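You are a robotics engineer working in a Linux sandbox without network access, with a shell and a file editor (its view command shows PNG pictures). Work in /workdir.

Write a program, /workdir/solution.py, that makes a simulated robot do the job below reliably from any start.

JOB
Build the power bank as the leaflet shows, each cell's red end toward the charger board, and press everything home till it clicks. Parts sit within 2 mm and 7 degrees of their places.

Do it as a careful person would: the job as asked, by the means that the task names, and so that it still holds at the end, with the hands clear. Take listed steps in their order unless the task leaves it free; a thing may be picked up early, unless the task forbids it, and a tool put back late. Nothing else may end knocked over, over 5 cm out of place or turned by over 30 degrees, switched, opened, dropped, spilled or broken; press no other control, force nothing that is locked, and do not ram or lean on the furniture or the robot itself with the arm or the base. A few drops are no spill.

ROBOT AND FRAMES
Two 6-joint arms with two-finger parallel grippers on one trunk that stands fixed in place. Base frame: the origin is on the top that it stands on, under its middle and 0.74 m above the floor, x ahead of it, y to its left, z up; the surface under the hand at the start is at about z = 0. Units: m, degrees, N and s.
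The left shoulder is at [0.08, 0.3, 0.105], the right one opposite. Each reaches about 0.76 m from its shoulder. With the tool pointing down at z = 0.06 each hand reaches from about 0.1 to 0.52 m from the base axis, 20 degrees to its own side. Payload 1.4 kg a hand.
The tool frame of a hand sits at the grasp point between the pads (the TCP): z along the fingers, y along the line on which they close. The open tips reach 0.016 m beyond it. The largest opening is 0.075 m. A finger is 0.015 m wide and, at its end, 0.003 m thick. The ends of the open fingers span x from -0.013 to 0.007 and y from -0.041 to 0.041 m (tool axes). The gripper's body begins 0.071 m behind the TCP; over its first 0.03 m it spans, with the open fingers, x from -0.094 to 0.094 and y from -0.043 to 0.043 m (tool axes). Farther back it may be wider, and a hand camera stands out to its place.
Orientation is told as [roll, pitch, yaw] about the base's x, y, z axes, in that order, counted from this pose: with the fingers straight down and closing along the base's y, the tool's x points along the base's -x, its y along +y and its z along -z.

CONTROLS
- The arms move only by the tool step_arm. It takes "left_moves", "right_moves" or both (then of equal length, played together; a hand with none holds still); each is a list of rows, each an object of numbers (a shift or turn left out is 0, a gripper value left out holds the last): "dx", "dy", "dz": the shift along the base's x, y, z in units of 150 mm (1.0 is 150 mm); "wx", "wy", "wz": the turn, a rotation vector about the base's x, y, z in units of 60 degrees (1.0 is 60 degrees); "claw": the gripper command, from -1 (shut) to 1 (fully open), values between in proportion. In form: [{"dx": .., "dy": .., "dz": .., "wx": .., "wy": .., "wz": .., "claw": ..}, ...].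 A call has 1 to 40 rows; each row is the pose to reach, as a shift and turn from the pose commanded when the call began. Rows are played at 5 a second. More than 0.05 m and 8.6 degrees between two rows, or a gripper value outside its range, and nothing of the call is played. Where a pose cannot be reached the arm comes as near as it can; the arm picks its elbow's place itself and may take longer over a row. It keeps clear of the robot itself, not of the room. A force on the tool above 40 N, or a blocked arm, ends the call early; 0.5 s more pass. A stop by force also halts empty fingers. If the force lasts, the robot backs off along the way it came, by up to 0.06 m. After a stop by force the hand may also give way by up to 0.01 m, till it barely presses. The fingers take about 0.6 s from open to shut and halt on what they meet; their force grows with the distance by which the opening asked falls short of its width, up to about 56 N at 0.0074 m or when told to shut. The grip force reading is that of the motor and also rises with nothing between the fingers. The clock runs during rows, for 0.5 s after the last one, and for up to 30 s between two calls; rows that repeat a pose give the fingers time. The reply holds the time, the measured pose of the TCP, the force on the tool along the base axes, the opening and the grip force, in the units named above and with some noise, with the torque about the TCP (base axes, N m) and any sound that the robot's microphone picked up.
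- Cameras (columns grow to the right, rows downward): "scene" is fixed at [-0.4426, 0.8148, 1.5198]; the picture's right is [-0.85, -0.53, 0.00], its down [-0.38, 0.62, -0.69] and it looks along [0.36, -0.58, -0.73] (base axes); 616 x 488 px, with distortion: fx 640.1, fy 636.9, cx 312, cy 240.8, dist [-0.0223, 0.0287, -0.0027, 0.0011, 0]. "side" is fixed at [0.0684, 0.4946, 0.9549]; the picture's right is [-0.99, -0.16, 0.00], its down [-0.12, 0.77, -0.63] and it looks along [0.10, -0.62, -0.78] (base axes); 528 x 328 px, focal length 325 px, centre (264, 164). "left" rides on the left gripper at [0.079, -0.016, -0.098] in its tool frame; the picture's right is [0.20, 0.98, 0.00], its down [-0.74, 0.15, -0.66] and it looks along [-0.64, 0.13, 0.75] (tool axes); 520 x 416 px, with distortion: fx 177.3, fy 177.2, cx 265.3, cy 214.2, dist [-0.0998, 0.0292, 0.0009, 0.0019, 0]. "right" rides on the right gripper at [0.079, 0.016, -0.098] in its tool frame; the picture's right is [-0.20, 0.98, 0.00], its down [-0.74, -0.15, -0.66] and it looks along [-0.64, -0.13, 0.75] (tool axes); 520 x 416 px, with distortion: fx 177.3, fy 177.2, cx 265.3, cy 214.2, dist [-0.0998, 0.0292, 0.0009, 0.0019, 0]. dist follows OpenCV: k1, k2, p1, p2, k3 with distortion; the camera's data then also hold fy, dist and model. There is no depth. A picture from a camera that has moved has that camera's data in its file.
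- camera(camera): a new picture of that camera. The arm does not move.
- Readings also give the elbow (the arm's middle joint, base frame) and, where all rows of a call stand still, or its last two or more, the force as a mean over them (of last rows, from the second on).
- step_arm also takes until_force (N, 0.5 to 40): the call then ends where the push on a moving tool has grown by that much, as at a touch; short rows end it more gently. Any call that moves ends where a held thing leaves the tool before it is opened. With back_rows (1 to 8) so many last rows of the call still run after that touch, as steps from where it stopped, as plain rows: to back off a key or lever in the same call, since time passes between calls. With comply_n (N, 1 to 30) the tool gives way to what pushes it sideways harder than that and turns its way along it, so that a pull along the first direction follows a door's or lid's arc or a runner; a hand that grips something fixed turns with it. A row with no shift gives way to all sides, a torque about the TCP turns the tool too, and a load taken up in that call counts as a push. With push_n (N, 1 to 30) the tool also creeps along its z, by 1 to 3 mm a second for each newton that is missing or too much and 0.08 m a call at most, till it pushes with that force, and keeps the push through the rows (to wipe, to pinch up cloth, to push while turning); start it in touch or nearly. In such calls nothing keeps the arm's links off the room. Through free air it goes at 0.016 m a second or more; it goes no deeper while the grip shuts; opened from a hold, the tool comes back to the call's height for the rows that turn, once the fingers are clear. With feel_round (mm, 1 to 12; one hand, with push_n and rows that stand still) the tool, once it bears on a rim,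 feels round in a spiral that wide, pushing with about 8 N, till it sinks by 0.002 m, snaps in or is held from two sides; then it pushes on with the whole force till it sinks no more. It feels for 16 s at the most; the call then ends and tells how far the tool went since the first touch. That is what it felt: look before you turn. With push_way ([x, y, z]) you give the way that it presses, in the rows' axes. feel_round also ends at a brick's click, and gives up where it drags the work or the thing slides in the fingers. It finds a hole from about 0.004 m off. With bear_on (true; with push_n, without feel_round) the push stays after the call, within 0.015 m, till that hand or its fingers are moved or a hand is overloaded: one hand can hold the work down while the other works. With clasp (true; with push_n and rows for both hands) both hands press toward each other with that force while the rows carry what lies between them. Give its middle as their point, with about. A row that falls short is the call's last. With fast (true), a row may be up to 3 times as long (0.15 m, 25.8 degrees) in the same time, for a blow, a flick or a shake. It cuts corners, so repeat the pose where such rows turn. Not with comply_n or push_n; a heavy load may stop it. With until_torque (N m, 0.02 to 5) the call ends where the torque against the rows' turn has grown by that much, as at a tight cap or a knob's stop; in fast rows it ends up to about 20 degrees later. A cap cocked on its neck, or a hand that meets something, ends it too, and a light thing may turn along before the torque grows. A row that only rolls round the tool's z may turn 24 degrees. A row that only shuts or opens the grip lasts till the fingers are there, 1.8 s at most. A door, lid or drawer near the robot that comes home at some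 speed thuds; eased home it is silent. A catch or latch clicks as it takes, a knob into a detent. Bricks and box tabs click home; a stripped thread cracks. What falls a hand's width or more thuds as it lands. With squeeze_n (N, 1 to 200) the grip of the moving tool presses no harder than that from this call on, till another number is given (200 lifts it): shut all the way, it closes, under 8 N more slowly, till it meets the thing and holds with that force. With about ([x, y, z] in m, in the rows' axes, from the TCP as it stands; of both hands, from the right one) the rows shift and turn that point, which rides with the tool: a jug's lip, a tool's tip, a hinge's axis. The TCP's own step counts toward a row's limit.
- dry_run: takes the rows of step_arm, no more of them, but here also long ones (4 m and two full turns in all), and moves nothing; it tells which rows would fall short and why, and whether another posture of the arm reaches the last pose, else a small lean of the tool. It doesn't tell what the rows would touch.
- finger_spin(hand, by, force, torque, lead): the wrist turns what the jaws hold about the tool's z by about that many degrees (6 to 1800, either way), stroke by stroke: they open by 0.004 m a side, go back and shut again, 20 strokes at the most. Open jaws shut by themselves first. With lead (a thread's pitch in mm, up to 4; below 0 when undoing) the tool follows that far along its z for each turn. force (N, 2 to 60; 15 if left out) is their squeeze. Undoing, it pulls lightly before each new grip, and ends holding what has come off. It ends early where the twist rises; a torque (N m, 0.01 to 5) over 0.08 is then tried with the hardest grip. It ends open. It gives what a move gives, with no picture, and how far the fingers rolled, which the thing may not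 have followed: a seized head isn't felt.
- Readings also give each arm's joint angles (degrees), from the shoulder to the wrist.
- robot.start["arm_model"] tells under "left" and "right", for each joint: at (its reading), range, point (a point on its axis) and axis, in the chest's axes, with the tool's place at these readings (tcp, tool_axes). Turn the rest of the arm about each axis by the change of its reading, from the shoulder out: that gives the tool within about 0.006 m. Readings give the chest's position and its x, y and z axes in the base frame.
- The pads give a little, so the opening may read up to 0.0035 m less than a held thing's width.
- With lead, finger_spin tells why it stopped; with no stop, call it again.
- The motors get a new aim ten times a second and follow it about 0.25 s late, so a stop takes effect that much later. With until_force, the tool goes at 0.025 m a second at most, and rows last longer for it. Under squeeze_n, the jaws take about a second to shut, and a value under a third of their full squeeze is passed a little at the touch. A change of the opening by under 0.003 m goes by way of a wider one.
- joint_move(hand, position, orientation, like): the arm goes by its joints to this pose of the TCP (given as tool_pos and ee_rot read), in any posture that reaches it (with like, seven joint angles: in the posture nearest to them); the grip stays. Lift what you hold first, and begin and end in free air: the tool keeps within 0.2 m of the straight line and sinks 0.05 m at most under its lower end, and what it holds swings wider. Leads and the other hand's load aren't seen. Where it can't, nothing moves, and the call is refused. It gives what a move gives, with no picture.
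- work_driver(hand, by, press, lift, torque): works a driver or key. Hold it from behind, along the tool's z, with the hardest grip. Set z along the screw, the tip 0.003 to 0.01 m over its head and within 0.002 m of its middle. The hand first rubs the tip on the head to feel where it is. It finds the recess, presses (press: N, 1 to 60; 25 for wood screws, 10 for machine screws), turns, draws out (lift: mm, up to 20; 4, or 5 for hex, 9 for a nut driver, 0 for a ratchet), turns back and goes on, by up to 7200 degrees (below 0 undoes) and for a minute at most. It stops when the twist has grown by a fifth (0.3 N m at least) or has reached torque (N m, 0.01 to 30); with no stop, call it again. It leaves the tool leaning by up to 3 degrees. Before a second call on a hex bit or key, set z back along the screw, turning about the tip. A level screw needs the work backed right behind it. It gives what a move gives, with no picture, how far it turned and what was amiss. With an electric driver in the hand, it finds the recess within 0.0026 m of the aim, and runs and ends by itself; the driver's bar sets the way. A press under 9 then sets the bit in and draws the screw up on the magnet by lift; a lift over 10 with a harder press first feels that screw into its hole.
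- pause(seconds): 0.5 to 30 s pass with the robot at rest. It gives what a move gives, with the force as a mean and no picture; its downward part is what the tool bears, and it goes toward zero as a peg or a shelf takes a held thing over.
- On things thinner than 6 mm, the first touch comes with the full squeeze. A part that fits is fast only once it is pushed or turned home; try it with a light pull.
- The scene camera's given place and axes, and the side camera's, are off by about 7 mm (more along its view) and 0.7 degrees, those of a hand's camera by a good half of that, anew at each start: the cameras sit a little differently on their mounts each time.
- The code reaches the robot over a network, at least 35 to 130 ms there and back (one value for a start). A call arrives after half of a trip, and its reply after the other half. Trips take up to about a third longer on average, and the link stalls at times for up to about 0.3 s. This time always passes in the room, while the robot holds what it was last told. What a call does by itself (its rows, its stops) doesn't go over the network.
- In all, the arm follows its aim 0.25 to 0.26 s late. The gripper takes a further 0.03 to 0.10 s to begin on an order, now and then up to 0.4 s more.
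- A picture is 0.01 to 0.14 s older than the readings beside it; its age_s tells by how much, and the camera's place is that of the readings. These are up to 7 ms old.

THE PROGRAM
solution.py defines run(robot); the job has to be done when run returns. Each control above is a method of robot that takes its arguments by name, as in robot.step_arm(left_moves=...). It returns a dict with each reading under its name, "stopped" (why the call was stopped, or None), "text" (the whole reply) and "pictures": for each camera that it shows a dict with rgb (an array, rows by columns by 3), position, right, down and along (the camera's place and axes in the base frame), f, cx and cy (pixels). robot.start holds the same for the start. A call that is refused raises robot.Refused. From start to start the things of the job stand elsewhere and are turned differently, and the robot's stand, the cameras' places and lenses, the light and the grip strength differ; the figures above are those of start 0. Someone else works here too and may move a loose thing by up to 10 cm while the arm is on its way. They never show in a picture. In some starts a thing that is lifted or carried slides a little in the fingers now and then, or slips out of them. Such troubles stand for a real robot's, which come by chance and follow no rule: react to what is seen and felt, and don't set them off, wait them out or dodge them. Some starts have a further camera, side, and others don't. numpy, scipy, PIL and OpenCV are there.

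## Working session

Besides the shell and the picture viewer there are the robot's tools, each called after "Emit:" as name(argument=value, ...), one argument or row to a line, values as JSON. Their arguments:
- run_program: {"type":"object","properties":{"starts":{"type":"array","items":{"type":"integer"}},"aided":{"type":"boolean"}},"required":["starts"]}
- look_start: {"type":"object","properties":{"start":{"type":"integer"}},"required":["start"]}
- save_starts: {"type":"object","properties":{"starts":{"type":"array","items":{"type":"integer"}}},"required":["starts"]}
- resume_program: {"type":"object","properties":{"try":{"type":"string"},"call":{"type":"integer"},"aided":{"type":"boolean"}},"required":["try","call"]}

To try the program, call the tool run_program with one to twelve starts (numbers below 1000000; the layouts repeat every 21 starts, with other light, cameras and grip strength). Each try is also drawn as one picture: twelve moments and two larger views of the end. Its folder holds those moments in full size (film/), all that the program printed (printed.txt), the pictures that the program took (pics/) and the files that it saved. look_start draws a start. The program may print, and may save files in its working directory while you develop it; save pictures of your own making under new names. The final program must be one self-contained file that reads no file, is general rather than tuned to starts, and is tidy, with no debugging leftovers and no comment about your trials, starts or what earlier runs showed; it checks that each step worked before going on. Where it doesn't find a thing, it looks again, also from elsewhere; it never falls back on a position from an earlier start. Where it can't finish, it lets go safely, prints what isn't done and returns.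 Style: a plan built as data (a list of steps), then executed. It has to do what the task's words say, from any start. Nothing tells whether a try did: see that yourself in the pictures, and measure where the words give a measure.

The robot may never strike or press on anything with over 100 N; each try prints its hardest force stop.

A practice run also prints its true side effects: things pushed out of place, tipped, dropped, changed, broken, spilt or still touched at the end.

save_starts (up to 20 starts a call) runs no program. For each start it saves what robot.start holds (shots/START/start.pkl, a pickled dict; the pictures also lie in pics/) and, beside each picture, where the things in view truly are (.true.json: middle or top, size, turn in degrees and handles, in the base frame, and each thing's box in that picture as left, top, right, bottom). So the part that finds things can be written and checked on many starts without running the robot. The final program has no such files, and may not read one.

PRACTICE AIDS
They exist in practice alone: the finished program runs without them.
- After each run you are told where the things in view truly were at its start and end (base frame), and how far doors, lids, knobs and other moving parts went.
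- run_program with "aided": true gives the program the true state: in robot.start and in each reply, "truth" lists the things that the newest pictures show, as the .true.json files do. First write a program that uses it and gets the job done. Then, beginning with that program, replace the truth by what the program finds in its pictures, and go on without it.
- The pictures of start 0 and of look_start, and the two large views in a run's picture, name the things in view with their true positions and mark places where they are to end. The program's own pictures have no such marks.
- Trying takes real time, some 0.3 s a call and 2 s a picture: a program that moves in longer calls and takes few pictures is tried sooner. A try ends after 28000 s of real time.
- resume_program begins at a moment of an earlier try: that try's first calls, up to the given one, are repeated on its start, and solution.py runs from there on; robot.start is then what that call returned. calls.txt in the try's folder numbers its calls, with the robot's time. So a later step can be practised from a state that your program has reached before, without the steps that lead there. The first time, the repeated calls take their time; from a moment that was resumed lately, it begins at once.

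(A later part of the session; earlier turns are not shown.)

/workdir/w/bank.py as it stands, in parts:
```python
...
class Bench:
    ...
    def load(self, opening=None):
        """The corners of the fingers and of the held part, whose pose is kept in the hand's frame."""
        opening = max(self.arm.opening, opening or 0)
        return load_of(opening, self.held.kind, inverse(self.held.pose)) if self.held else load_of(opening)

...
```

```bash
cd /workdir; cat src/h_bench.py
```

```text
# ---------------------------------------------------------------- the bench

# Places to look from: bearing and distance from the arm's foot, the hand's yaw and its pitch.
FIRST_LOOKS = [(45, 200, 0, 0), (20, 200, 0, 0), (-5, 200, 0, 0), (-30, 200, 0, 0)]
FURTHER_LOOKS = [(-55, 200, 0, 0), (-80, 190, 20, 0), (-55, 350, 0, -12), (-35, 400, 0, -15), (-5, 370, 0, -12),
                 (25, 390, 0, -15), (50, 330, 0, -10), (65, 200, 0, 0), (45, 150, -60, 0), (-45, 150, 60, 0)]

# What one search after another adds to these places, so that each sees the table from elsewhere.
SEARCHES = [(0, 0, 0, 0), (10, 30, -35, 0), (-10, 30, 35, 0)]

# The hand's yaw, pitch and roll, and its distance, for the looks at the shell that calibrate the arm.
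TOUR = [(0, 0, 0, 60), (45, -20, 0, 70), (95, 0, 0, 60), (55, 15, 0, 80), (10, 0, 20, 70), (0, 22, 0, 70),
        (-10, 0, -20, 70), (-55, 15, 0, 80), (-95, 0, 0, 60), (-45, -20, 0, 70), (0, -25, 0, 80)]

ROUGH = spread(20, 20, 10, 4, 4, 8)
ARM_SLACK = spread(0.6, 0.6, 0.6, 0.3, 0.3, 0.3)
RESTING = spread(4, 4, 1, 0.6, 0.6, 4)
SEATED = spread(1, 1, 1.5, 2, 2, 2)
GRIPPED = spread(0.7, 0.6, 0.8, 0.7, 0.7, 0.9)
STEADY = spread(0.2, 0.6, 0.25, 0.7, 0.4, 0.9)
SLID = spread(0.8, 0.6, 4, 0.7, 1, 0.9)
SWUNG = spread(0, 0, 0, 0, 8, 0)
TABLE = np.stack(np.meshgrid(np.arange(-60, 540, 5.0), np.arange(-740, 100, 5.0), [0], indexing='ij'), -1)[:, :, 0]


def camera_pose(picture):
    return from_axes(1000 * np.array(picture['position']), picture['right'], picture['down'], picture['along'])


@dataclass(eq=False)
class Part:
    kind: str
    pose: np.ndarray
    worth: float = 0.0
    strayed: bool = False
    spurned: bool = False
    tried: list = field(default_factory=list)

    @property
    def body(self):
        return SHAPES[self.kind], self.pose

    @property
    def middle(self):
        return carry(self.pose, SHAPES[self.kind].middle)

    def overlaps(self, other):
        if other.kind == self.kind and length((other.middle - self.middle)[:2]) < 16:
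            return True
        return any(SHAPES[a.kind].distance(carry(inverse(a.pose), b.middle)) < 3 for a, b in ((self, other), (other, self)))


@dataclass
class Posture:
    """A way in which a part may lie, flat or askew, with the sights that have borne it out."""
    kind: str
    pose: np.ndarray
    askew: bool
    sights: list = field(default_factory=list)

    @property
    def weight(self):
        return (1 - 0.1 * self.askew) * sum(merit(fit) for _, fit in self.sights)

    @property
    def fit(self):
        return functools.reduce(blended, [view.loosened(fit, ARM_SLACK) for view, fit in self.sights])

    def follow(self, views, others):
        leans = [(8, 0, 0), (-8, 0, 0), (0, 8, 0), (0, -8, 0)] * self.askew
        for view in views:
            poses = [turned(self.pose, turn) for turn in [(0, 0, yaw) for yaw in (-6, -3, 0, 3, 6)] + leans]
            span = 8 if self.sights and not self.askew else 12
            if fit := best_fit(view, self.kind, poses, span, ASKEW if self.askew else None, others):
                self.sights.append((view, fit))
                self.pose = self.fit.pose
        return self


def postures(kind, pose, strayed):
    """The ways in which a part that is roughly known may lie."""
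    ways = [Posture(kind, pose, True)] * strayed
    return ways + [Posture(kind, laid_flat(pose), False)] * int(not strayed or length(offset(laid_flat(pose), pose)) < 15)


class Bench:
    """Moves the hand about, and keeps what its camera has shown of the things on the table."""

    def __init__(self, robot, todo):
        self.robot, self.arm, self.todo = robot, Arm(robot), todo
        self.room = Room(self.arm)
        picture = robot.start['pictures']['right']
        self.lens, self.gains = Lens(picture), np.ones(3, np.float32)
        self.mount = self.given = inverse(self.arm.reading @ TIP) @ camera_pose(picture)
        self.shell, self.misplaced = None, False
        self.loose = []
        self.done = []
        self.held = self.grip = None
        self.searches = 0
        self.votes = np.zeros((2, *TABLE.shape[:2]))

    @property
    def bare(self):
        """Which spots of the table are bare, by the views' votes against and for."""
        return self.votes[1] > 0.5 * self.votes[0]

    def assembly(self):
        """The shell and what is seated in it."""
        return [(SHAPES['shell'], self.shell)] + [(SHAPES[step.kind], self.seat(step)) for step in self.done]

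    def seat(self, step):
        return self.shell @ frame(step.place)

    def others(self, but=None):
        bodies = [part.body for part in self.loose if part is not but and part.worth > 0.2]
        return bodies if but and but.kind == 'shell' else bodies + self.assembly()

    def load(self, opening=None):
        """The corners of the fingers and of the held part, whose pose is kept in the hand's frame."""
        opening = max(self.arm.opening, opening or 0)
        return load_of(opening, self.held.kind, inverse(self.held.pose)) if self.held else load_of(opening)

    def in_hand(self, view):
        return [(SHAPES[self.held.kind], view.hand @ self.held.pose)] if self.held else []

    def way(self, pose, opening=None):
        """Joint angles that lead to the pose over the top of everything on the table."""
        chain, start, load = self.arm.chain, self.arm.goal, self.load(opening)
        up = chain.solve(drawn_back(chain.pose(start), load, CRUISE), start)
        over, goal = chain.solve(drawn_back(pose, load, CRUISE)), chain.solve(pose)
        if over is None or goal is None:
            raise Unreachable('a pose is out of reach')
        up = start if up is None else up
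        rise, sink = (self.room.leg(a, b) if np.abs(a - b).max() > 0.3 else [] for a, b in ((start, up), (over, goal)))
        for route in self.room.routes(up, over, load):
            if self.arm.allows(rise + route + sink, opening):
                return rise + route + sink
        raise Unreachable('there is no clear way')

    def can_reach(self, *poses, opening=None):
        try:
            return all(self.way(pose, opening) is not None for pose in poses)
        except Unreachable:
            return False

    def travel(self, pose, opening=None):
        self.arm.play(self.way(pose, opening), opening)

    def look(self):
        reply = self.robot.camera(camera='right')
        self.arm.listen(reply)
        picture = reply['pictures']['right']
        joints = self.arm.told.solve(camera_pose(picture) @ inverse(self.given), self.arm.joints)
        return View(picture['rgb'] * self.gains, self.lens, joints, self.arm.chain.pose(joints), self.mount, self.arm.opening)

    def looks_from(self, poses, openings=(None,)):
        """The views from those of the poses that the arm can take."""
        for pose, opening in zip(poses, itertools.cycle(openings)):
            if self.room.strain(pose, self.load(opening)) < np.inf:
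                with contextlib.suppress(Unreachable):
                    self.travel(pose, opening)
                    yield self.look()

    def outlooks(self, places):
        return [frame(self.arm.chain.foot + distance * direction(bearing) + (0, 0, 110), (0, 0, bearing + yaw)) @
                frame(turn=(0, pitch, 0)) @ DOWN for bearing, distance, yaw, pitch in places]

    def search(self, openings=(None,)):
        """Views of all the table."""
        yield from self.looks_from(self.outlooks(np.add(FIRST_LOOKS + FURTHER_LOOKS, SEARCHES[self.searches % 3])), openings)
        self.searches += 1

    def tour(self):
        bearing = heading(self.shell[:3, 3] - self.arm.chain.foot)
        poses = [frame(self.shell[:3, 3] + (0, 0, 24), (0, 0, bearing + yaw)) @ frame(turn=(roll, pitch, 0)) @ DOWN @
                 frame((ahead, 0, -distance)) for ahead in (-30, -85, 25) for yaw, pitch, roll, distance in TOUR]
        return [drawn_back(pose, load_of(75), CRUISE + 25) for pose in poses]

    def get_bearings(self):
        """Finds the camera's true place on the hand, the arm's errors, the room and the parts."""
        views = list(self.looks_from(self.outlooks(FIRST_LOOKS), (75, 15)))
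        self.balance(views)
        self.fit_mount(views)
        further = self.looks_from(self.outlooks(FURTHER_LOOKS))
        while not self.calibrate(views):
            views.append(next(further, None))
            if views[-1] is None:
                raise Trouble('the shell is nowhere to be seen')
        for _ in range(4):
            tour = list(itertools.islice(self.looks_from(self.tour(), (75, 15)), len(TOUR)))
            self.fit_mount(views + tour)
            agreeing = self.calibrate(tour + views)
            views = tour + views[:12]
            self.room.measure(views)
            if agreeing >= 10:
                break
            views = list(self.looks_from(self.outlooks(FIRST_LOOKS), (75, 15)))
            self.calibrate(views)
        else:
            raise Trouble('the views of the shell do not agree')
        further = list(self.looks_from(self.outlooks(FURTHER_LOOKS), (15,)))
        self.room.measure(views + further)
        for view in views + further:
            self.notice(view, 600 * (view in views[-4:] + further))

    def balance(self, views):
        """Sets the gains that make the gripper's body grey and the table middling bright, in these views too."""
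        pictures = np.array([view.rgb for view in views])
        grey = pictures[:, 375:410, 260:330].mean((0, 1, 2))
        self.gains = (grey[1] / grey * 160 / np.percentile(pictures[..., 1], 60)).astype(np.float32)
        for view in views:
            view.rgb *= self.gains

    def fit_mount(self, views):
        self.mount = find_mount(views, self.given)
        for view in views:
            view.mount = self.mount

    def calibrate(self, views):
        """Fits the arm's errors and the shell's pose to the views; tells how many of them agree."""
        sights = [(view, fit) for view in views
                  for fit in sightings(view, 'shell', lambda spot: spot[0] < 450 and spot[1] < 0, ROUGH, 6)
                  if fit.support > 0.75 and fit.seen > 0.5]
        if not sights:
            return 0
        self.shell, misfits = self.arm.chain.calibrate(sights)
        for view in views:
            view.hand = self.arm.chain.pose(view.joints)
        return (misfits < 4).sum() if np.mean(misfits < 4) > 0.7 else 1

    def in_shell(self, spot):
        return (np.abs(carry(inverse(self.shell), spot)[:2]) < (89, 34)).all()

    def on_table(self, view, spot):
        """Whether a part of the kit can lie where the view shows this spot: not on a leaflet, nor among the other kit."""
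        return (spot[0] > 0 and length(spot - self.arm.chain.foot) < 620 and carry(inverse(self.room.wall), spot)[0] > -750 and
                self.room.gaps(np.linspace(view.camera[:3, 3], spot, 40)).min() > 0)

    def notice(self, view, within=600, strayed=None):
        """Takes note of the bare table and the loose parts near the hand; the strayed kind may also be in the shell."""
        def wanted(spot):
            near = length((spot - view.hand[:3, 3])[:2]) < within
            return near and self.on_table(view, spot) and (anyhow or not self.in_shell(spot))

        shown = view.shows_table(TABLE.reshape(-1, 3)).reshape(TABLE.shape[:2])
        self.votes += np.array([shown == 0, shown == 1]) * length(TABLE - view.camera[:3, 3]) ** -4
        for kind, anyhow in [*dict.fromkeys((step.kind, False) for step in self.todo)] + [(strayed, True)] * bool(strayed):
            for fit in sightings(view, kind, wanted, strayed=anyhow, others=self.others() * anyhow):
                part = Part(kind, fit.pose, merit(fit) ** 4 * 200 / length(fit.pose[:3, 3] - view.camera[:3, 3]), kind == strayed)
                if not self.is_seated(part):
                    self.note(part)

    def is_seated(self, part):
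        return any(length(Part(step.kind, self.seat(step)).middle - part.middle) < 12 for step in self.done if step.kind == part.kind)

    def note(self, part):
        """Adds the part to the loose ones, unless one that was seen better lies in its place, or it has been spurned."""
        rivals = [old for old in self.loose if old.overlaps(part)]
        if all(part.worth > 0.7 * old.worth and not old.spurned if old.kind == part.kind else part.worth > old.worth for old in rivals):
            self.loose = [old for old in self.loose if old not in rivals] + [part]

    def find(self, kind):
        """A loose part of that kind: one that has strayed, else the likeliest. Looks round if none is known."""
        views = self.search((15,))
        while not (known := [part for part in self.loose if part.kind == kind and not part.spurned]):
            view = next(views, None)
            if view is None:
                self.loose = [part for part in self.loose if part.kind != kind]
                raise Missing(f'no {kind} is to be seen within reach')
            self.notice(view, strayed=kind)
        return max(known, key=lambda part: (part.strayed, part.worth))

    def vantages(self, part, eyes):
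        """Poses of the hand from which the camera shows the part whole, and otherwise than from these eyes."""
        load, now, options = load_of(75), self.arm.pose, []
        bearing = heading(part.middle - self.arm.chain.foot)
        for yaw, pitch, x, y in itertools.product(range(-90, 91, 30), (0, -20, 20), (-30, 15, 55, 95), (-105, -50, 16, 80, 135)):
            pose = frame(part.middle, (0, 0, bearing + yaw)) @ frame(turn=(0, pitch, 0)) @ DOWN @ frame((-x, -y, -30))
            pose = drawn_back(pose, load, CRUISE + 8)
            ray = part.middle - carry(pose, self.mount[:3, 3])
            apart = min((angle_between(part.middle - eye, ray) for eye in eyes), default=90)
            edgewise = max(0, 0.57 - abs(unit(ray) @ part.pose[:3, 0])) * ('strip' in part.kind)
            options.append((max(0, 40 - apart) / 4 + length(ray) / 25 + 25 * edgewise + abs(pitch) / 20 +
                            abs(wrapped(heading(pose[:3, 0]) - heading(now[:3, 0]))) / 60, pose))

        def rated(cost, pose):
            view, corners = View(None, self.lens, None, pose, self.mount, 75), carry(part.pose, SHAPES[part.kind].corners)
            if view.in_sight(corners).mean() < 0.6:
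                return np.inf, pose
            return cost + 12 * (1 - view.in_sight(corners, self.assembly()).mean()) + self.room.strain(pose, load), pose

        options = itertools.starmap(rated, sorted(options, key=first))
        return [pose for _, pose in sorted(itertools.islice(filter(lambda o: o[0] < np.inf, options), 16), key=first)]

    def watch(self, part):
        """Looks at a loose part from two sides, or four if it has strayed; returns the views, and its likely postures."""
        def near(spot):
            return length((spot - part.middle)[:2]) < (50 if part.strayed else 15)

        views, ways, shown = [], postures(part.kind, part.pose, part.strayed), 0
        while shown < 2 + 2 * part.strayed and len(views) < (5 if shown else 3):
            eyes = [view.camera[:3, 3] for view in views]
            if not (view := next(self.looks_from(self.vantages(part, eyes), (75,)), None)):
                break
            views.append(view)
            if self.in_shell(part.middle):
                self.sight_shell(view)
            for way in ways:
                way.follow([view], self.assembly())
            if len(lies(part.kind, part.strayed)) > 1:
                ways += [way.follow(views[::-1], self.assembly())
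                         for fit in sightings(view, part.kind, near, strayed=part.strayed, others=self.others(part))
                         for way in postures(part.kind, fit.pose, part.strayed)]
            likeliest = max(ways, key=lambda way: way.weight)
            if shown := len(likeliest.sights):
                part.pose, part.worth = likeliest.pose, 9
        return views, sorted((way for way in ways if way.sights), key=lambda way: -way.weight)[:6]

    def locate(self, part):
        """Finds just how a loose part lies; returns its fit, or spurns the part if it is not there."""
        views, ways = self.watch(part)
        score, fit = max((self.fused(way, views, part.strayed) for way in ways), key=first, default=(0, None))
        if fit and not part.strayed and score < 0.3:
            part.strayed = True
            return self.locate(part)
        if score < (LEAST_SCORE.get(part.kind, 0.6) if part.strayed else 0.3) or self.is_seated(Part(part.kind, fit.pose)):
            part.spurned, part.worth = True, 0
            for view in views:
                self.notice(view, strayed=part.kind if part.strayed else None)
            return None
        part.pose = fit.pose
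        self.notice(views[-1], 150)
        return fit

    def fused(self, way, views, strayed):
        """How well all the views bear a posture out, and the fit that its sights give together."""
        if way.askew and (again := Posture(way.kind, way.pose, True).follow(views, self.assembly())).sights:
            way = again
        fit = way.fit
        if strayed or abs(fit.pose[2, 2]) < 0.5:
            fit = replace(fit, pose=right_way_round(way.kind, fit.pose, views, self.assembly()))
        if not way.askew and not self.in_shell(fit.pose[:3, 3]):
            fit = on_its_level(way.kind, fit, np.mean([table_round(view, way.kind, seen.pose) for view, seen in way.sights]))
        checks = [view.fit(LOOKS[way.kind], fit.pose, ARM_SLACK, self.assembly(), reach=2) for view in views]
        return (1 - 0.15 * way.askew) * sum(check.support ** 3 * check.seen ** 0.3 for check in checks), fit

    def sight_shell(self, view):
        """Updates the shell's pose from the view; tells whether it shows the shell."""
        others = self.assembly()[1:] + self.in_hand(view)
        level = levelled(self.shell, self.shell[2, 3])
        fit = view.fit(SHAPES['shell'], level, RESTING, others, self.shell)
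        for turns, span in (((-3, 0, 3), 8), (range(-12, 13, 3), 25)):
            if fit.support < 0.88:
                found = best_fit(view, 'shell', [level @ frame(turn=(0, 0, turn)) for turn in turns], span, RESTING, others)
                fit = max(filter(None, (fit, found)), key=merit)
        shown = fit.seen > 0.17 and fit.support > (0.68 if length(offset(fit.pose, self.shell)) < 3 else 0.8)
        if shown:
            self.shell = fit.pose
        return shown

    def find_shell(self):
        """Looks for the shell round where it was, and then all over the table; if it lies askew, it has to be moved."""
        hint, = HINTS['shell']
        for view in itertools.chain(self.looks_from(self.tour()[::5]), self.search()):
            old = self.shell
            guesses = [frame((*middle[:2], 0), (0, 0, angle + 180 * (abs(wrapped(angle - heading(old[:3, 0]))) > 90)))
                       for middle, long, short, angle in view.patches(hint.colour, hint.anchor[2])
                       if hint.long[0] < long < hint.long[1] and hint.short[0] < short < hint.short[1]]
            for self.shell in [old] + guesses:
                if self.sight_shell(view):
                    return
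            self.shell = old
            for fit in sightings(view, 'shell', functools.partial(self.on_table, view), strayed=True, others=self.in_hand(view)):
                if fit.support > 0.8 and fit.seen > 0.6 and angle_between(fit.pose[:3, 2], UP) > 3:
                    self.shell, self.misplaced = fit.pose, True
                    return
        raise Missing('the shell is nowhere to be seen')

    def sight_held(self, view, doubt, others=()):
        """Updates the held part's pose in the hand from the view; tells whether it shows the part.

        The pads keep the part square between them: it can only have slid along them or, if it is long, swung.
        """
        held, shape = self.held, SHAPES[self.held.kind]
        pose = view.hand @ held.pose
        axes = np.kron(np.eye(2), view.hand[:3, :3])
        axes[:3, 3:] = np.radians(np.cross(axes[3:, 3:].T, pose[:3, 3] - view.hand[:3, 3])).T
        fit = view.fit(shape, pose, axes @ doubt @ axes.T, others)
        moved = abs(offset(inverse(view.hand) @ fit.pose, held.pose)[2]) > 1.3
        margin = 0.3 if 'strip' in held.kind else -0.01 if moved else 0.12
        if fit.support + margin < 0.97 or margin < 0:
            long = np.ptp(carry(held.pose, shape.corners)[:, 0]) > 40
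            starts = [raised(view.hand @ frame(turn=(0, swing, 0)) @ held.pose, -drop)
                      for swing in (range(-24, 25, 6) if long else (0,)) for drop in range(-4, 11, 2)]
            wide = axes @ (SLID + long * SWUNG) @ axes.T
            slipped = max((view.fit(shape, pose, wide, others, start, 3)
                           for start in view.search(shape, starts, 0.5, others)), key=merit, default=fit)
            if slipped.support > fit.support + margin and slipped.seen > 0.24:
                fit = slipped
        if fit.support > 0.45:
            held.pose = nudged(held.pose, offset(inverse(view.hand) @ fit.pose, held.pose) * (1, 0, 1, 0, 1, 0))
        return fit.support > 0.45
```

```bash
cd /workdir; cat src/e_kit.py src/g_grips.py
```

```text
# ---------------------------------------------------------------- the kit

@dataclass
class Hint:
    """A patch of colour that gives a part away: its sizes, where on the part it lies, and the
    headings that the part may have, counted from the patch's. A faint one counts only for a part that has strayed."""
    colour: str
    long: tuple
    short: tuple
    anchor: tuple
    headings: tuple
    faint: bool = False


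def around(*middles, reach=5):
    return tuple(m + d for m in middles for d in (-reach, 0, reach))


def strip_hints(colour):
    return [Hint(colour, (42, 85), (1, 50), (0, 0, 10), around(90, reach=6))]


HINTS = {
    'shell': [Hint('white', (110, 260), (45, 130), (0, 0, 15), around(0, reach=4) + (-9, 9))],
    'lid': [Hint('blue', (120, 225), (45, 105), (0, 0, 5), around(0, 180, reach=4))],
    'cell': [Hint('green', (38, 90), (10, 40), (4, 0, 0), around(0, 180, reach=8)),
             Hint('red', (8, 36), (4, 26), (-28.5, 0, 0), tuple(range(0, 360, 12)))],
    'strap': [Hint('orange', (45, 90), (7, 36), (0, 0, 5), around(90))],
    'board': [Hint('silver', (9, 30), (7, 24), (-4.5, y, 8), around(0, 90, 180, 270, reach=12)) for y in (-21, 21)],
    'display': [Hint('black', (12, 40), (8, 32), (0, 0, 7.6), tuple(range(0, 360, 24)), True),
                Hint('cyan', (7, 28), (4, 22), (0, 0, 16), tuple(range(0, 180, 12)))],
    'cap': [Hint('blue', (6, 34), (4, 18), (0, 0, 8), (0,)), Hint('blue', (6, 34), (4, 18), (0, 0, 8), tuple(range(0, 360, 30)), True)],
    'red strip': strip_hints('red'), 'yellow strip': strip_hints('yellow'), 'black strip': strip_hints('shade'),
}

# The heights at which a part's underside may lie: on its holder or a tray, or on the table.
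LEVELS = {
    'shell': (0,), 'lid': (17.4, 0), 'cell': (0, 5), 'strap': (10, 0), 'board': (13, 0), 'display': (0, 5),
    'cap': (0, 5), 'red strip': (5, 0), 'yellow strip': (5, 0), 'black strip': (5, 0),
}

# The turns about its x and its y with which a part may come to lie when it falls.
TUMBLES = {
    'shell': ((0, 10, 20), (0, 6)), 'lid': ((0, 8), (0, 5)), 'board': ((0, 15), (0, 20, 40)),
    'cell': ((0,), (0, 12, 24)), 'strap': ((0, 12), (0, 30, 60, 90)),
    'cap': ((0,), (0, 30, 60, 90)), 'display': ((0, 30, 60, 90), (0, 45, 90)), **dict.fromkeys(STRIPS, ((0, 10, 20), (0, 30, 60, 90))),
}

# Points that show more of a colour than those opposite, and so tell a part's two ends apart.
TELLS = {
    'shell': ('red', PLUS_SIGNS),
    'lid': ('gap', np.array([(x, y, 5.4) for x in (-76, -72) for y in (-1, 3, 7)])),
}

# Dark parts are easily mistaken among the dark holders, and need more evidence.
LEAST_SUPPORT = {'black strip': 0.82}
LEAST_SCORE = {'display': 1.25}
LOOSE = spread(10, 10, 3, 0.3, 0.3, 10)
TILTED = spread(10, 10, 4, 3, 3, 10)
ASKEW = spread(6, 6, 5, 12, 12, 10)


def underside(kind, pose):
    return carry(pose, SHAPES[kind].corners)[:, 2].min()


def lies(kind, strayed):
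    """The ways in which a part may lie, but for its heading; the cap may have fallen over from the start."""
    if strayed:
        return [frame(turn=(x, 0, 0)) @ frame(turn=(0, y, 0)) for x, y in itertools.product(*map(either_way, TUMBLES[kind]))]
    return [UPRIGHT, FALLEN] if kind == 'cap' else [UPRIGHT]


def merit(fit):
    return fit.support * fit.seen ** 0.3


def best_fit(view, kind, poses, span, doubt=None, others=(), reach=4):
    """The best fit that starts from one of the poses, or None if the picture bears none out."""
    shape, fits = LOOKS[kind], []
    doubt = (TILTED if kind == 'cell' else LOOSE) if doubt is None else doubt
    for pose in view.search(shape, poses, span, others, 3 + len(poses) // 100):
        fit = view.fit(shape, pose, doubt, others, reach=reach)
        if fit.support > LEAST_SUPPORT.get(kind, 0.6) and fit.seen > 0.35 and view.likeness(shape, fit.pose, others) > 0.5:
            fits.append(fit)
    return max(fits, key=merit, default=None)


def table_round(view, kind, pose):
    """The share of the ground round a part's foot that is bare table."""
    corners = carry(pose, SHAPES[kind].corners)
    ring = corners + 4 * unit((corners - corners.mean(0)) * (1, 1, 0))
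    ring[:, 2] = corners[:, 2].min()
    shown = view.shows_table(ring)[view.in_sight(ring, [(SHAPES[kind], pose)])]
    return shown.mean() if len(shown) else 0.5


def on_its_level(kind, fit, bare):
    """The fit laid flat on one of the part's usual levels, if it is close to that; bare tells table from tray."""
    flat, levels = laid_flat(fit.pose), sorted(LEVELS[kind])
    levels, reach = (levels[:1], 7) if bare > 0.6 else (levels[-1:], 4.5) if bare < 0.2 else (levels, 2.5)
    lack = min((level + 0.7 - underside(kind, flat) for level in levels), key=abs)
    if abs(lack) > reach or angle_between(flat[:3, 0], fit.pose[:3, 0]) > 6:
        return fit
    return blended(fit, Fit(raised(flat, lack), spread(99, 99, 0.3, 0.2, 0.2, 99), fit.support, fit.seen))


def hollow_tell(view, pose, others):
    """How much the picture speaks for this pose of the cap: a dark seam runs round its lower third, and that end has a hole."""
    eye = unit(carry(inverse(pose), view.camera[:3, 3]))
    arc = np.array([4 * direction(heading(eye) + turn) for turn in range(-40, 41, 20)])
    rings = carry(pose, arc + np.arange(3, 12.1, 0.25)[:, None, None] * UP)
    shades = view.tint_at(rings, 'black').mean(1)
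    ridges = shades[4:-4] - (shades[:-8] + shades[8:]) / 2
    seam = (ridges[:12].max() - ridges[-12:].max()) * length(eye[:2]) ** 2 * view.in_sight(rings[:, 2], others).all()
    end = carry(pose, [[size * direction(turn) for turn in range(0, 360, 45)] for size in (0.8, 3)])
    middle, rim = view.tint_at(end, 'black').mean(1)
    return seam + (middle - rim - 8) * max(0, -2 * eye[2] - 1) * view.in_sight(end[1], others).all()


def bars_tell(view, pose, others):
    """How much the picture speaks for this pose of the display: its bars glow."""
    bars = carry(pose, BARS)
    facing = unit(view.camera[:3, 3] - pose[:3, 3]) @ pose[:3, 2]
    return max(facing - 0.1, 0) * (view.tint_at(bars, 'glow') - 25) @ view.in_sight(bars, others)


def smooth_tell(view, pose, others):
    """How much the picture speaks for this pose of a strap: its top is plain, while its wedges throw shades."""
    points = carry(pose, [[(x, y, 5.2) for x in (-2, 0, 2)] for y in range(-21, 22)])
    shades = view.tint_at(points, 'white').mean(1)
    ridges = (shades[3:-3] - (shades[:-6] + shades[6:]) / 2)[view.in_sight(points[3:-3, 1], others)] / shades.mean()
    facing = unit(view.camera[:3, 3] - pose[:3, 3]) @ pose[:3, 2]
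    return facing * max(2.5 * len(ridges) ** 0.5 - 100 * length(ridges), -15)


# Turns that leave a part's outline as it is, the height of their axis, and what tells them apart.
FLIPS = {'cap': ((0, 180), 7.5, hollow_tell), 'display': ((0, 90, 180, 270), 7.6, bars_tell), 'strap': ((0, 180), 5.2, smooth_tell)}


def right_way_round(kind, pose, views, others):
    """Of the poses that have this one's outline, that for which the views speak."""
    if kind == 'cell':
        return from_axes(pose[:3, 3], pose[:3, 0], np.cross(UP, pose[:3, 0]), UP)
    turns, height, evidence = FLIPS.get(kind, ((0,), 0, None))
    poses = [pose @ frame((0, 0, height), (0, turn, 0)) @ frame((0, 0, -height)) for turn in turns]
    return max(poses, key=lambda flipped: evidence and sum(evidence(view, flipped, others) for view in views))


def tell(view, kind, pose):
    """How much the picture speaks for this pose, and against the one turned end for end."""
    colour, points = TELLS[kind]
    ends = [carry(pose, points * (s, s, 1)) for s in (1, -1)]
    tints = [view.tint_at(p[seen], colour).mean() if (seen := view.in_sight(p)).sum() >= 3 else np.nan for p in ends]
    return tints[0] - tints[1]


def sightings(view, kind, wanted, doubt=None, reach=4, strayed=False, others=()):
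    """Fits of all the parts of a kind that the view shows at places that are wanted; strayed ones may lie anyhow."""
    found, levels = [], LEVELS[kind]
    if strayed:
        doubt, levels = ASKEW, (0, 11, 22) if SHAPES[kind].radius > 20 else (4,)
    for hint in HINTS[kind]:
        lays = [lie @ frame(-np.array(hint.anchor)) for lie in lies(kind, strayed)]
        for middle, long, short, angle in view.patches(hint.colour, levels[0] + hint.anchor[2] - underside(kind, UPRIGHT), others):
            known = any(SHAPES[kind].distance(carry(inverse(f.pose), middle)) < 5 for f in found)
            suits = hint.long[0] < long < hint.long[1] and hint.short[0] < short < hint.short[1] and strayed >= hint.faint
            if known or not (suits and wanted(middle)):
                continue
            poses = [frame(view.on_level(view.pixels(middle), level - underside(kind, lay)), (0, 0, angle + turn)) @ lay
                     for lay in lays for level in levels for turn in hint.headings]
            fit = best_fit(view, kind, poses, 5 + 0.1 * long, doubt, others, reach)
            if fit and kind in TELLS and tell(view, kind, fit.pose) < 0:
                fit = best_fit(view, kind, [fit.pose @ HALF_TURN], 3, doubt, others, reach)
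            if fit and (kind not in TELLS or tell(view, kind, fit.pose) > 12):
                found.append(fit)
    return found


# ---------------------------------------------------------------- grips

@dataclass(frozen=True)
class Grip:
    """A way to hold a part: between which point's sides, turned how, how wide, and how far the tips
    reach beyond that point. One that does not fit serves only to move the part; one with a tumble, a roll
    and a pitch, is for a part that has fallen over. To let go, the fingers open by the slack."""
    point: tuple
    yaw: float
    width: float
    depth: float
    fits: bool = True
    cost: float = 0.0
    slack: float = 4.0
    tumble: tuple = ()

    def hold(self, pitch=0, roll=0, skew=0):
        """The hand's pose in the part's frame."""
        over, round_ = self.tumble or (0, 0)
        turns = (over, 0, 0), (0, 180 + round_, 0), (0, 0, -skew), (0, pitch, 0), (roll, 0, 0)
        return functools.reduce(np.matmul, [frame(self.point, (0, 0, self.yaw)), *(frame(turn=turn) for turn in turns),
                                            frame((0, 0, self.depth))])

    def shifts(self):
        """Where the fingers lack room, they hold the part less deeply, or by a corner of their pads."""
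        corners = [(x, 0, z) for x, z in ((4, -1.5), (-4, -1.5), (6, -3), (-6, -3)) if self.tumble]
        return np.array([(0, 0, -less) for less in (0, 1.3, 2.6) if self.depth - less > -0.7] + corners)


def both_ways(point, yaw, *rest, **options):
    return [Grip(point, yaw + turn, *rest, **options) for turn in (0, 180)]


def all_round(point, yaw, width, rolls=(0,)):
    return [Grip(point, yaw, width, 2, False, 4, tumble=(roll, pitch)) for roll in rolls for pitch in range(0, 360, 6)]


def strip_grips(*places):
    return ([Grip((0, y, 15), 90, 3, 0.5) for y in places] + all_round((0, 0, 14), 0, 62) +
            [grip for y in (0, 20) for grip in all_round((0, y, 8.5), 0, 17, (90,))])


GRIPS = {
    'board': both_ways((-3, 0, 6.5), 0, 54.6, 0.8, slack=2.4) + both_ways((0, 0, 0.8), 90, 23.2, 0, False, 6),
    'cap': [Grip((0, 0, 11), 0, 8, 3, slack=3)] + all_round((0, 0, 10), 0, 8) + [Grip((0, 0, 7.5), 0, 15, 2, False, 6, tumble=(90, 0))],
    'display': [Grip((0, y, 12), 90, 14, 3, cost=abs(y) / 4, slack=2.6) for y in (-3, 0, 3)] + [Grip((0, 0, 11), 0, 18, 3, False)] +
               all_round((0, 0, 9), 90, 14) + all_round((0, 0, 9), 0, 18) + all_round((0, 0, 7.6), 0, 15.2, (-90, 90)),
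    'red strip': strip_grips(12, -12), 'yellow strip': strip_grips(0), 'black strip': strip_grips(0),
    'cell': both_ways((0, 0, 0), 0, 18, 2.5) + both_ways((0, 0, 0), 90, 65, 3, False) +
            [grip for x in (-16, 16) for grip in both_ways((x, 0, 0), 0, 18, 2.5, cost=3)] +
            [grip for x in (-24, 24) for grip in both_ways((x, 0, 0), 0, 18, 1, False, 5)],
    'strap': [Grip((0, y, 5), 90, 14, 3, slack=3) for y in (-11, 11)] + [Grip((0, 0, 5), 0, 68, 2, cost=2)] +
             [Grip((0, y, 5), 90, 14, 2, False, 5) for y in (-22, 22)] + all_round((0, 0, 4.6), 0, 68) + all_round((0, 11, 2.5), 90, 14),
    'lid': both_ways((0, 0, 4), 0, 68, 2) + [grip for x in (-35, 35) for grip in both_ways((x, 0, 4), 0, 68, 2, False, 5)],
    'shell': [grip for x in either_way((0, 20, 40)) for grip in both_ways((x, 0, 16), 0, 68, 2, cost=abs(x) / 15)],
}

# The turns about its middle that leave a part as it is.
TWINS = {'cap': [(0, 0, yaw) for yaw in range(15, 360, 15)], 'display': [(0, 0, 180)], 'strap': [(0, 0, 180)],
         **dict.fromkeys(STRIPS, 180 * np.eye(3))}

# How far the hand may pitch, roll and skew from a grip. As they close, the pads square any part up but the thin strap.
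LEANS = {
    'lid': ((0,), (0,), (0,)), 'shell': ((0, 12), (0,), (0,)), 'board': ((0, 12), (0,), (0,)), 'strap': ((0, 12, 24), (0, 10), (0,)),
    'cell': ((0, 12, 24, 35), (0, 12, 24), (0, 28)), 'cap': ((0, 12, 24, 35, 44), (0, 10, 20), (0,)),
    'display': ((0, 12, 24, 33), (0, 10, 20), (0, 22)), **dict.fromkeys(STRIPS, ((0, 12, 24), (0,), (0,))),
}

# The ways to set a part down, the best first: its lie, how far it may then lean, and how many more turns it needs.
ON_SIDE = [(FALLEN, 30, 1), (inverse(FALLEN), 30, 1)]
STANDS = {
    'cap': [(UPRIGHT, 15, 0)] + ON_SIDE, **dict.fromkeys(STRIPS, [(UPRIGHT, 5, 0)] + ON_SIDE),
    'display': [(UPRIGHT, 15, 0)] + ON_SIDE + [(frame(turn=(x, 0, 0)), 20, rank) for x, rank in ((90, 1), (-90, 1), (180, 2))],
    'strap': [(UPRIGHT, 15, 0)] + [(lie, 12, rank) for lie, _, rank in ON_SIDE] + [(frame(turn=(180, 0, 0)), 15, 2)],
}
RESTAGING = 16


def tilt(hand):
    return angle_between(hand[:3, 2], -UP)


def headroom(hand):
    """How high each of the balls that cover the hand is over the table."""
    return carry(hand, HAND_BALLS[:, :3])[:, 2] - HAND_BALLS[:, 3]


def rests(kind, hold):
    """The ways to set down a part that is held so, the best first: its pose, and how often in all it is then laid down."""
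    for lie, sway, rank in STANDS.get(kind, [(UPRIGHT, 15, 0)]):
        axis = unit(np.cross((lie @ hold)[:3, 2], -UP))
        leaning = [frame(turn=lean * axis) @ lie for lean in np.linspace(0, sway, 6) if tilt(lie @ hold) - lean < 50]
        poses = [raised(pose, 0.7 - underside(kind, pose)) for pose in leaning]
        for pose in itertools.islice((pose for pose in poses if headroom(pose @ hold).min() > 6), 1):
            yield pose, rank + 1


def stops_for(kind, hold):
    return next(rests(kind, hold), (None, 9))[1]


@functools.cache
def least_stops(kind, grip, pitch):
    return 0 if grip.fits else stops_for(kind, grip.hold(pitch) @ frame((0, 0, -6)))


def twins(kind, pose):
    return [pose] + [pose @ SHAPES[kind].spun(turn) for turn in TWINS.get(kind, ())]


def finger_room(hand, openings, others, floor=-100):
    """The least distance of the fingers, and of the rest of the hand, from the other shapes and the floor."""
    skin = [SKIN[s] + (0, s * opening / 2, 0) for s in (-1, 1) for opening in openings]
    points = carry(hand, np.vstack(skin + [HAND_BALLS[:, :3]]))
    sizes = np.r_[np.zeros(len(points) - len(HAND_BALLS)), HAND_BALLS[:, 3]]
    gaps = [(shape.distance(carry(inverse(pose), points)) - sizes).min() for shape, pose in others
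            if (length(points - carry(pose, shape.middle)) - sizes).min() < shape.radius + 3]
    return min(gaps + [points[:, 2].min() - floor])


def drawn_back(hand, load, height):
    """The hand drawn back along its fingers until none of its load is under that height."""
    lack = max(0, height - carry(hand, load)[:, 2].min())
    return hand @ frame((0, 0, lack / hand[2, 2]))


@dataclass
class Pick:
    """A grip on a part: the hand's pose in the part's frame, its opening, the most that the shut fingers
    may read, the hold once the part is lifted, and how often at least the part has to be laid down on its way."""
    grip: Grip
    reach: np.ndarray
    opening: float
    widest: float
    hold: np.ndarray
    stops: int


def picks(room, kind, pose, others):
    """The picks that the arm can make, each after its cost, the easiest first."""
    def rate(cost, grip, lean, twin):
        reach, width = twin @ grip.hold(*lean), grip.width + abs(lean[2]) / 4
        if tilt(pose @ reach) > 46:
            return []
        for shift, spare in itertools.product(grip.shifts(), (6, 4, 2.2)):
            hand, opening = pose @ reach @ frame(shift), min(width + 2 * spare, 75)
            if finger_room(hand, (opening, grip.width), others, floor) > 0.6:
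                load = load_of(opening)
                cost += room.strain(hand, load, TIGHT) + (6 - spare) / 2 + min(1.5 * length(shift), 4)
                pick = Pick(grip, reach @ frame(shift), opening, grip.width + 2 + abs(lean[1]) / 6,
                            grip.hold(lean[0], lean[1] * (kind == 'strap')) @ frame(shift), least_stops(kind, grip, lean[0]))
                clear = cost < np.inf and room.strain(drawn_back(hand, load, CRUISE + 8), load, TIGHT) < np.inf
                return [(cost, pick)] * bool(clear)
        return []

    floor, turns = min(underside(kind, pose), 5) - 0.6, twins(kind, UPRIGHT)
    ways = [(grip.cost + sum((np.abs(lean) / (12, 6.5, 7)) ** 1.5) + RESTAGING * least_stops(kind, grip, lean[0]), grip, lean)
            for lean in itertools.product(*map(either_way, LEANS[kind])) for grip in GRIPS[kind] if not (grip.tumble and any(lean))]
    return cheapest_first(((*way, twin) for way in sorted(ways, key=first) for twin in turns), rate)


def lane_picks(room, kind, pose, shell, others):
    """The same for a small part that has fallen between the ribs: the pads close along the lane, and square it up."""
    shape, lane, options = SHAPES[kind], heading(shell[:3, 0]), []
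    middle, corners = carry(pose, shape.middle), carry(pose, shape.corners)
    twist = (lane - heading(pose[:3, 2 * int(abs(pose[2, 2]) < 0.5)]) + 45) % 90 - 45
    squared = frame(middle, (0, 0, twist)) @ frame(-middle) @ pose
    grip, opening = Grip(shape.middle, 0, np.ptp(shape.corners, axis=0).min(), 0, False), np.ptp(corners @ shell[:3, 0]) + 8
    rises = np.arange(0, corners[:, 2].max() - middle[2] - 2.5, 1.3)
    for yaw, pitch, aside, rise in itertools.product((90, 270), (0, 12, 24, 33), range(-6, 7), rises):
        hand = frame(middle, (0, 0, lane + yaw)) @ DOWN @ frame(turn=(0, -pitch, 0)) @ frame((aside, 0, -rise))
        if (gap := finger_room(hand, (opening, grip.width), others)) > -0.3:
            cost = 4 * RESTAGING + room.strain(hand, load_of(opening)) + rise + abs(aside) / 3 + pitch / 20 - 3 * min(gap, 1.5)
            options.append((cost, Pick(grip, inverse(pose) @ hand, opening, opening - 3, inverse(squared) @ hand, 1)))
    yield from sorted((option for option in options if option[0] < np.inf), key=first)


def pushes(room, part, shift, others):
    """Poses of the shut hand just behind a part, from which it can push the part by the shift: each after its cost, the best first."""
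    def rate(cost, lean):
        for back in range(4, 120, 3):
            hand = frame(foot - back * unit(shift)) @ lean
            hand = raised(hand, foot[2] - carry(hand, load)[:, 2].min())
            if finger_room(hand, (0,), [part.body]) > 2:
                break
        path = [drawn_back(hand, load, CRUISE), hand, frame(shift / 2) @ hand, frame(shift) @ hand]
        if headroom(hand).min() > 3 and all(finger_room(pose, (0,), others) > 2 for pose in path):
            cost += max(room.strain(pose, load, TIGHT) for pose in path)
            return [(cost, hand)] * bool(cost < np.inf)
        return []

    load, foot = load_of(0), np.r_[part.middle[:2], max(underside(part.kind, part.pose), 0) + 3]
    leans = [frame(turn=(0, 0, heading(shift) + yaw)) @ frame(turn=(roll, pitch, 0)) @ DOWN for yaw in range(0, 360, 15)
             for pitch in either_way((0, 15, 30, 44)) for roll in either_way((0, 15, 30))]
    leans = [(tilt(lean) / 10 + 4 * abs(lean[:3, 0] @ unit(shift)), lean) for lean in leans
             if tilt(lean) < 47 and room.strain(frame(foot) @ lean, load, TIGHT - 6) < np.inf]
    return cheapest_first(sorted(leans, key=first), rate, 10)


def drop_height(hand, grip, others):
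    """How far above this pose the fingers must stay so that they have room to let go."""
    for height in np.arange(0, 22, 0.5):
        if finger_room(raised(hand, height), (grip.width, grip.width + grip.slack - 0.4), others) > 0.4:
            return height
    return np.inf


def landings(room, kind, hold, grip, stages, others):
    """The turns with which the part, held so, can pass the stages and be let go: each after its cost, the best first."""
    load = load_of(grip.width, kind, hold)
    options = [(room.strain(stages[-1] @ turn @ hold, load), turn) for turn in twins(kind, UPRIGHT)
               if grip.fits and turn[2, 2] > 0]
    options = [(strain + drop_height(stages[-1] @ turn @ hold, grip, others) / 2, turn)
               for strain, turn in sorted(options, key=first)[:6]
               if strain < np.inf and room.strain(drawn_back(stages[0] @ turn @ hold, load, CRUISE), load) < np.inf]
    return sorted((option for option in options if option[0] < np.inf), key=first)
```

```bash
cd /workdir; cat w/sol_drop.py; echo ----; cat w/sol_explore.py; echo ---; cat w/sum.py; echo ---; cat w/lg.sh; ls runs/050_start219 | head -20; python - <<'E'
import json,glob
f=sorted(glob.glob('/workdir/shots/*/pics/*right*.true.json'))[0]
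d=json.load(open(f)); print(f); print(json.dumps(d)[:900])
E
```

```text
import sys; sys.path.insert(0,'/workdir/w')
from hook import *
@guarded
def run(robot):
    DROP['odds']=dict(board=.25,cap=.35,display=.35,strip=.15,cell=.1,strap=.3,lid=.35,rake=.06)
    b=start(robot); b.get_bearings(); save(b,0); explore(b,go_on=True)
----
import sys; sys.path.insert(0,'/workdir/w')
from hook import *
@guarded
def run(robot):
    b=start(robot); b.get_bearings(); save(b,0); explore(b)
---
import sys,re,glob
run=int(sys.argv[1])
for f in sorted(glob.glob('/workdir/runs/%03d_start*/log.txt'%run),key=lambda f:int(f.split('start')[1].split('/')[0])):
    st=f.split('start')[1].split('/')[0]
    if sys.argv[2:] and st not in sys.argv[2:]: continue
    out=[];notes=[];k=0;last='';n=0
    for l in open(f):
        m=re.match(r'\[(\d+) (\d+)s\] *(.*)',l)
        if not m:
            if 'Error' in l: notes.append(l.strip()[:120])
            continue
        n,t,r=m.groups()
        if r.startswith('MISHAP'): notes.append('%s:%s'%(n,re.sub(r'stopped in row \d+ \(right hand\): ','STOP ',r[7:])[:44]))
        if r.startswith('examine'): notes.append(n+':examine')
        if r.startswith('put_down'): notes.append(n+':put_down')
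        if r.startswith('locate') and '-> None' in r: notes.append(n+':gone')
        if r.startswith('find_shell') : notes.append(n+':find_shell')
        if 'pop' in r and 'heard' in r: notes.append(n+':POP')
        if r.startswith('STEP FAILED'): notes.append('FAILED')
        if r.startswith('STATE') or r.startswith('still'):
            k+=1
            if notes: out.append('  %d %s: %s'%(k,' '.join(r.split()[1:3]),'; '.join(notes)[:int(__import__('os').environ.get('W',330))]))
            notes=[]; last=r if 'shell [' in r else last
    print('== start',st,'steps',k,'calls',n,'sim',t); print('\n'.join(out+(['  ..'+'; '.join(notes)[:400]] if notes else [])))
---
#!/bin/sh
# lg.sh RUN START [from-call] [to-call] : condensed log
awk -v a=${3:-0} -v b=${4:-99999} '{n=substr($1,2)+0; if ($1 ~ /^\[/ && n>=a && n<=b) print}' /workdir/runs/$(printf %03d $(expr $1 + 0))_start$2/log.txt | grep -v -E "SAVED|calibrate|let_go|find |insert .*->|pick_up.*->|fetch|fasten|TROUBLE|align .*->|sight_shell.*True|lower .*True|kept_in_grip.*True|(glide|push|settle).*-> None err \[ ?-?[01]\.[0-9]* +-?[01]\.[0-9]* +-?[01]\..*F \[ ?-?[0-3]\.[0-9]* +-?[0-3]\.[0-9]* +-?[0-${Z:-3}]\.[0-9]* *\]${X:+|$X}" | sed -E 's/ +/ /g; s/(err \[ ?[^ ]+ [^ ]+ [^ ]+)[^]]*/\1/; s/ arr( [^ ]*| \(.*\))? -> (True|False) Fit\(P\([^)]*\)/ \2/; s/close_in .*END/close_in/; s/locate .*->/locate/; s/(sight_loose v[0-9]+) .*->/\1/; s/(choose [a-z ]*) -> .*Pick/\1 Pick/; s/^\[([0-9]+) [0-9]+s\]/\1/; s/-> None //; s/push P\([^)]*\)/push/; s/(STATE [a-z ]*) shell .* ([a-z]+\([^)]*\))$/\1/; s/(grip .*) at P.*/\1/; s/ of the (first|second) row//; s/lower P\([^)]*\)/lower/; s/ (pace|shake|within|tries)=[0-9.]*//g' | cut -c1-${W:-170}
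calls.txt
film
film.png
log.txt
pics
printed.txt
solution.py
state_0.pkl
state_failed15.pkl
v100.pkl
v108.pkl
v111.pkl
v12.pkl
v120.pkl
v123.pkl
v126.pkl
v129.pkl
v132.pkl
v135.pkl
v138.pkl
/workdir/shots/0/pics/000_right.true.json
{"time_s": 0.0, "things": [{"name": "white bank shell", "centre": [0.074, -0.51, 0.012], "size": [0.178, 0.068, 0.024], "yaw": -72.0, "tilt": 0, "foot_top_z": [0.0, 0.024]}, {"name": "red contact strip", "centre": [0.348, -0.13, 0.014], "size": [0.004, 0.062, 0.017], "yaw": 0.0, "tilt": 0, "foot_top_z": [0.005, 0.022], "box": [381, 65, 465, 87]}, {"name": "yellow contact strip", "centre": [0.394, -0.13, 0.014], "size": [0.004, 0.062, 0.017], "yaw": 0.0, "tilt": 0, "foot_top_z": [0.005, 0.022], "box": [375, 117, 441, 137]}, {"name": "black contact strip", "centre": [0.44, -0.13, 0.014], "size": [0.004, 0.062, 0.017], "yaw": 0.0, "tilt": 0, "foot_top_z": [0.005, 0.022], "box": [370, 155, 426, 172]}, {"name": "charger board", "centre": [0.262, -0.105, 0.018], "size": [0.023, 0.06, 0.009], "yaw": -90.0, "tilt": 0, "foot_top_z": [0.013, 0.022]}, {"name": "level display", "centre": [0.151, -0.
```

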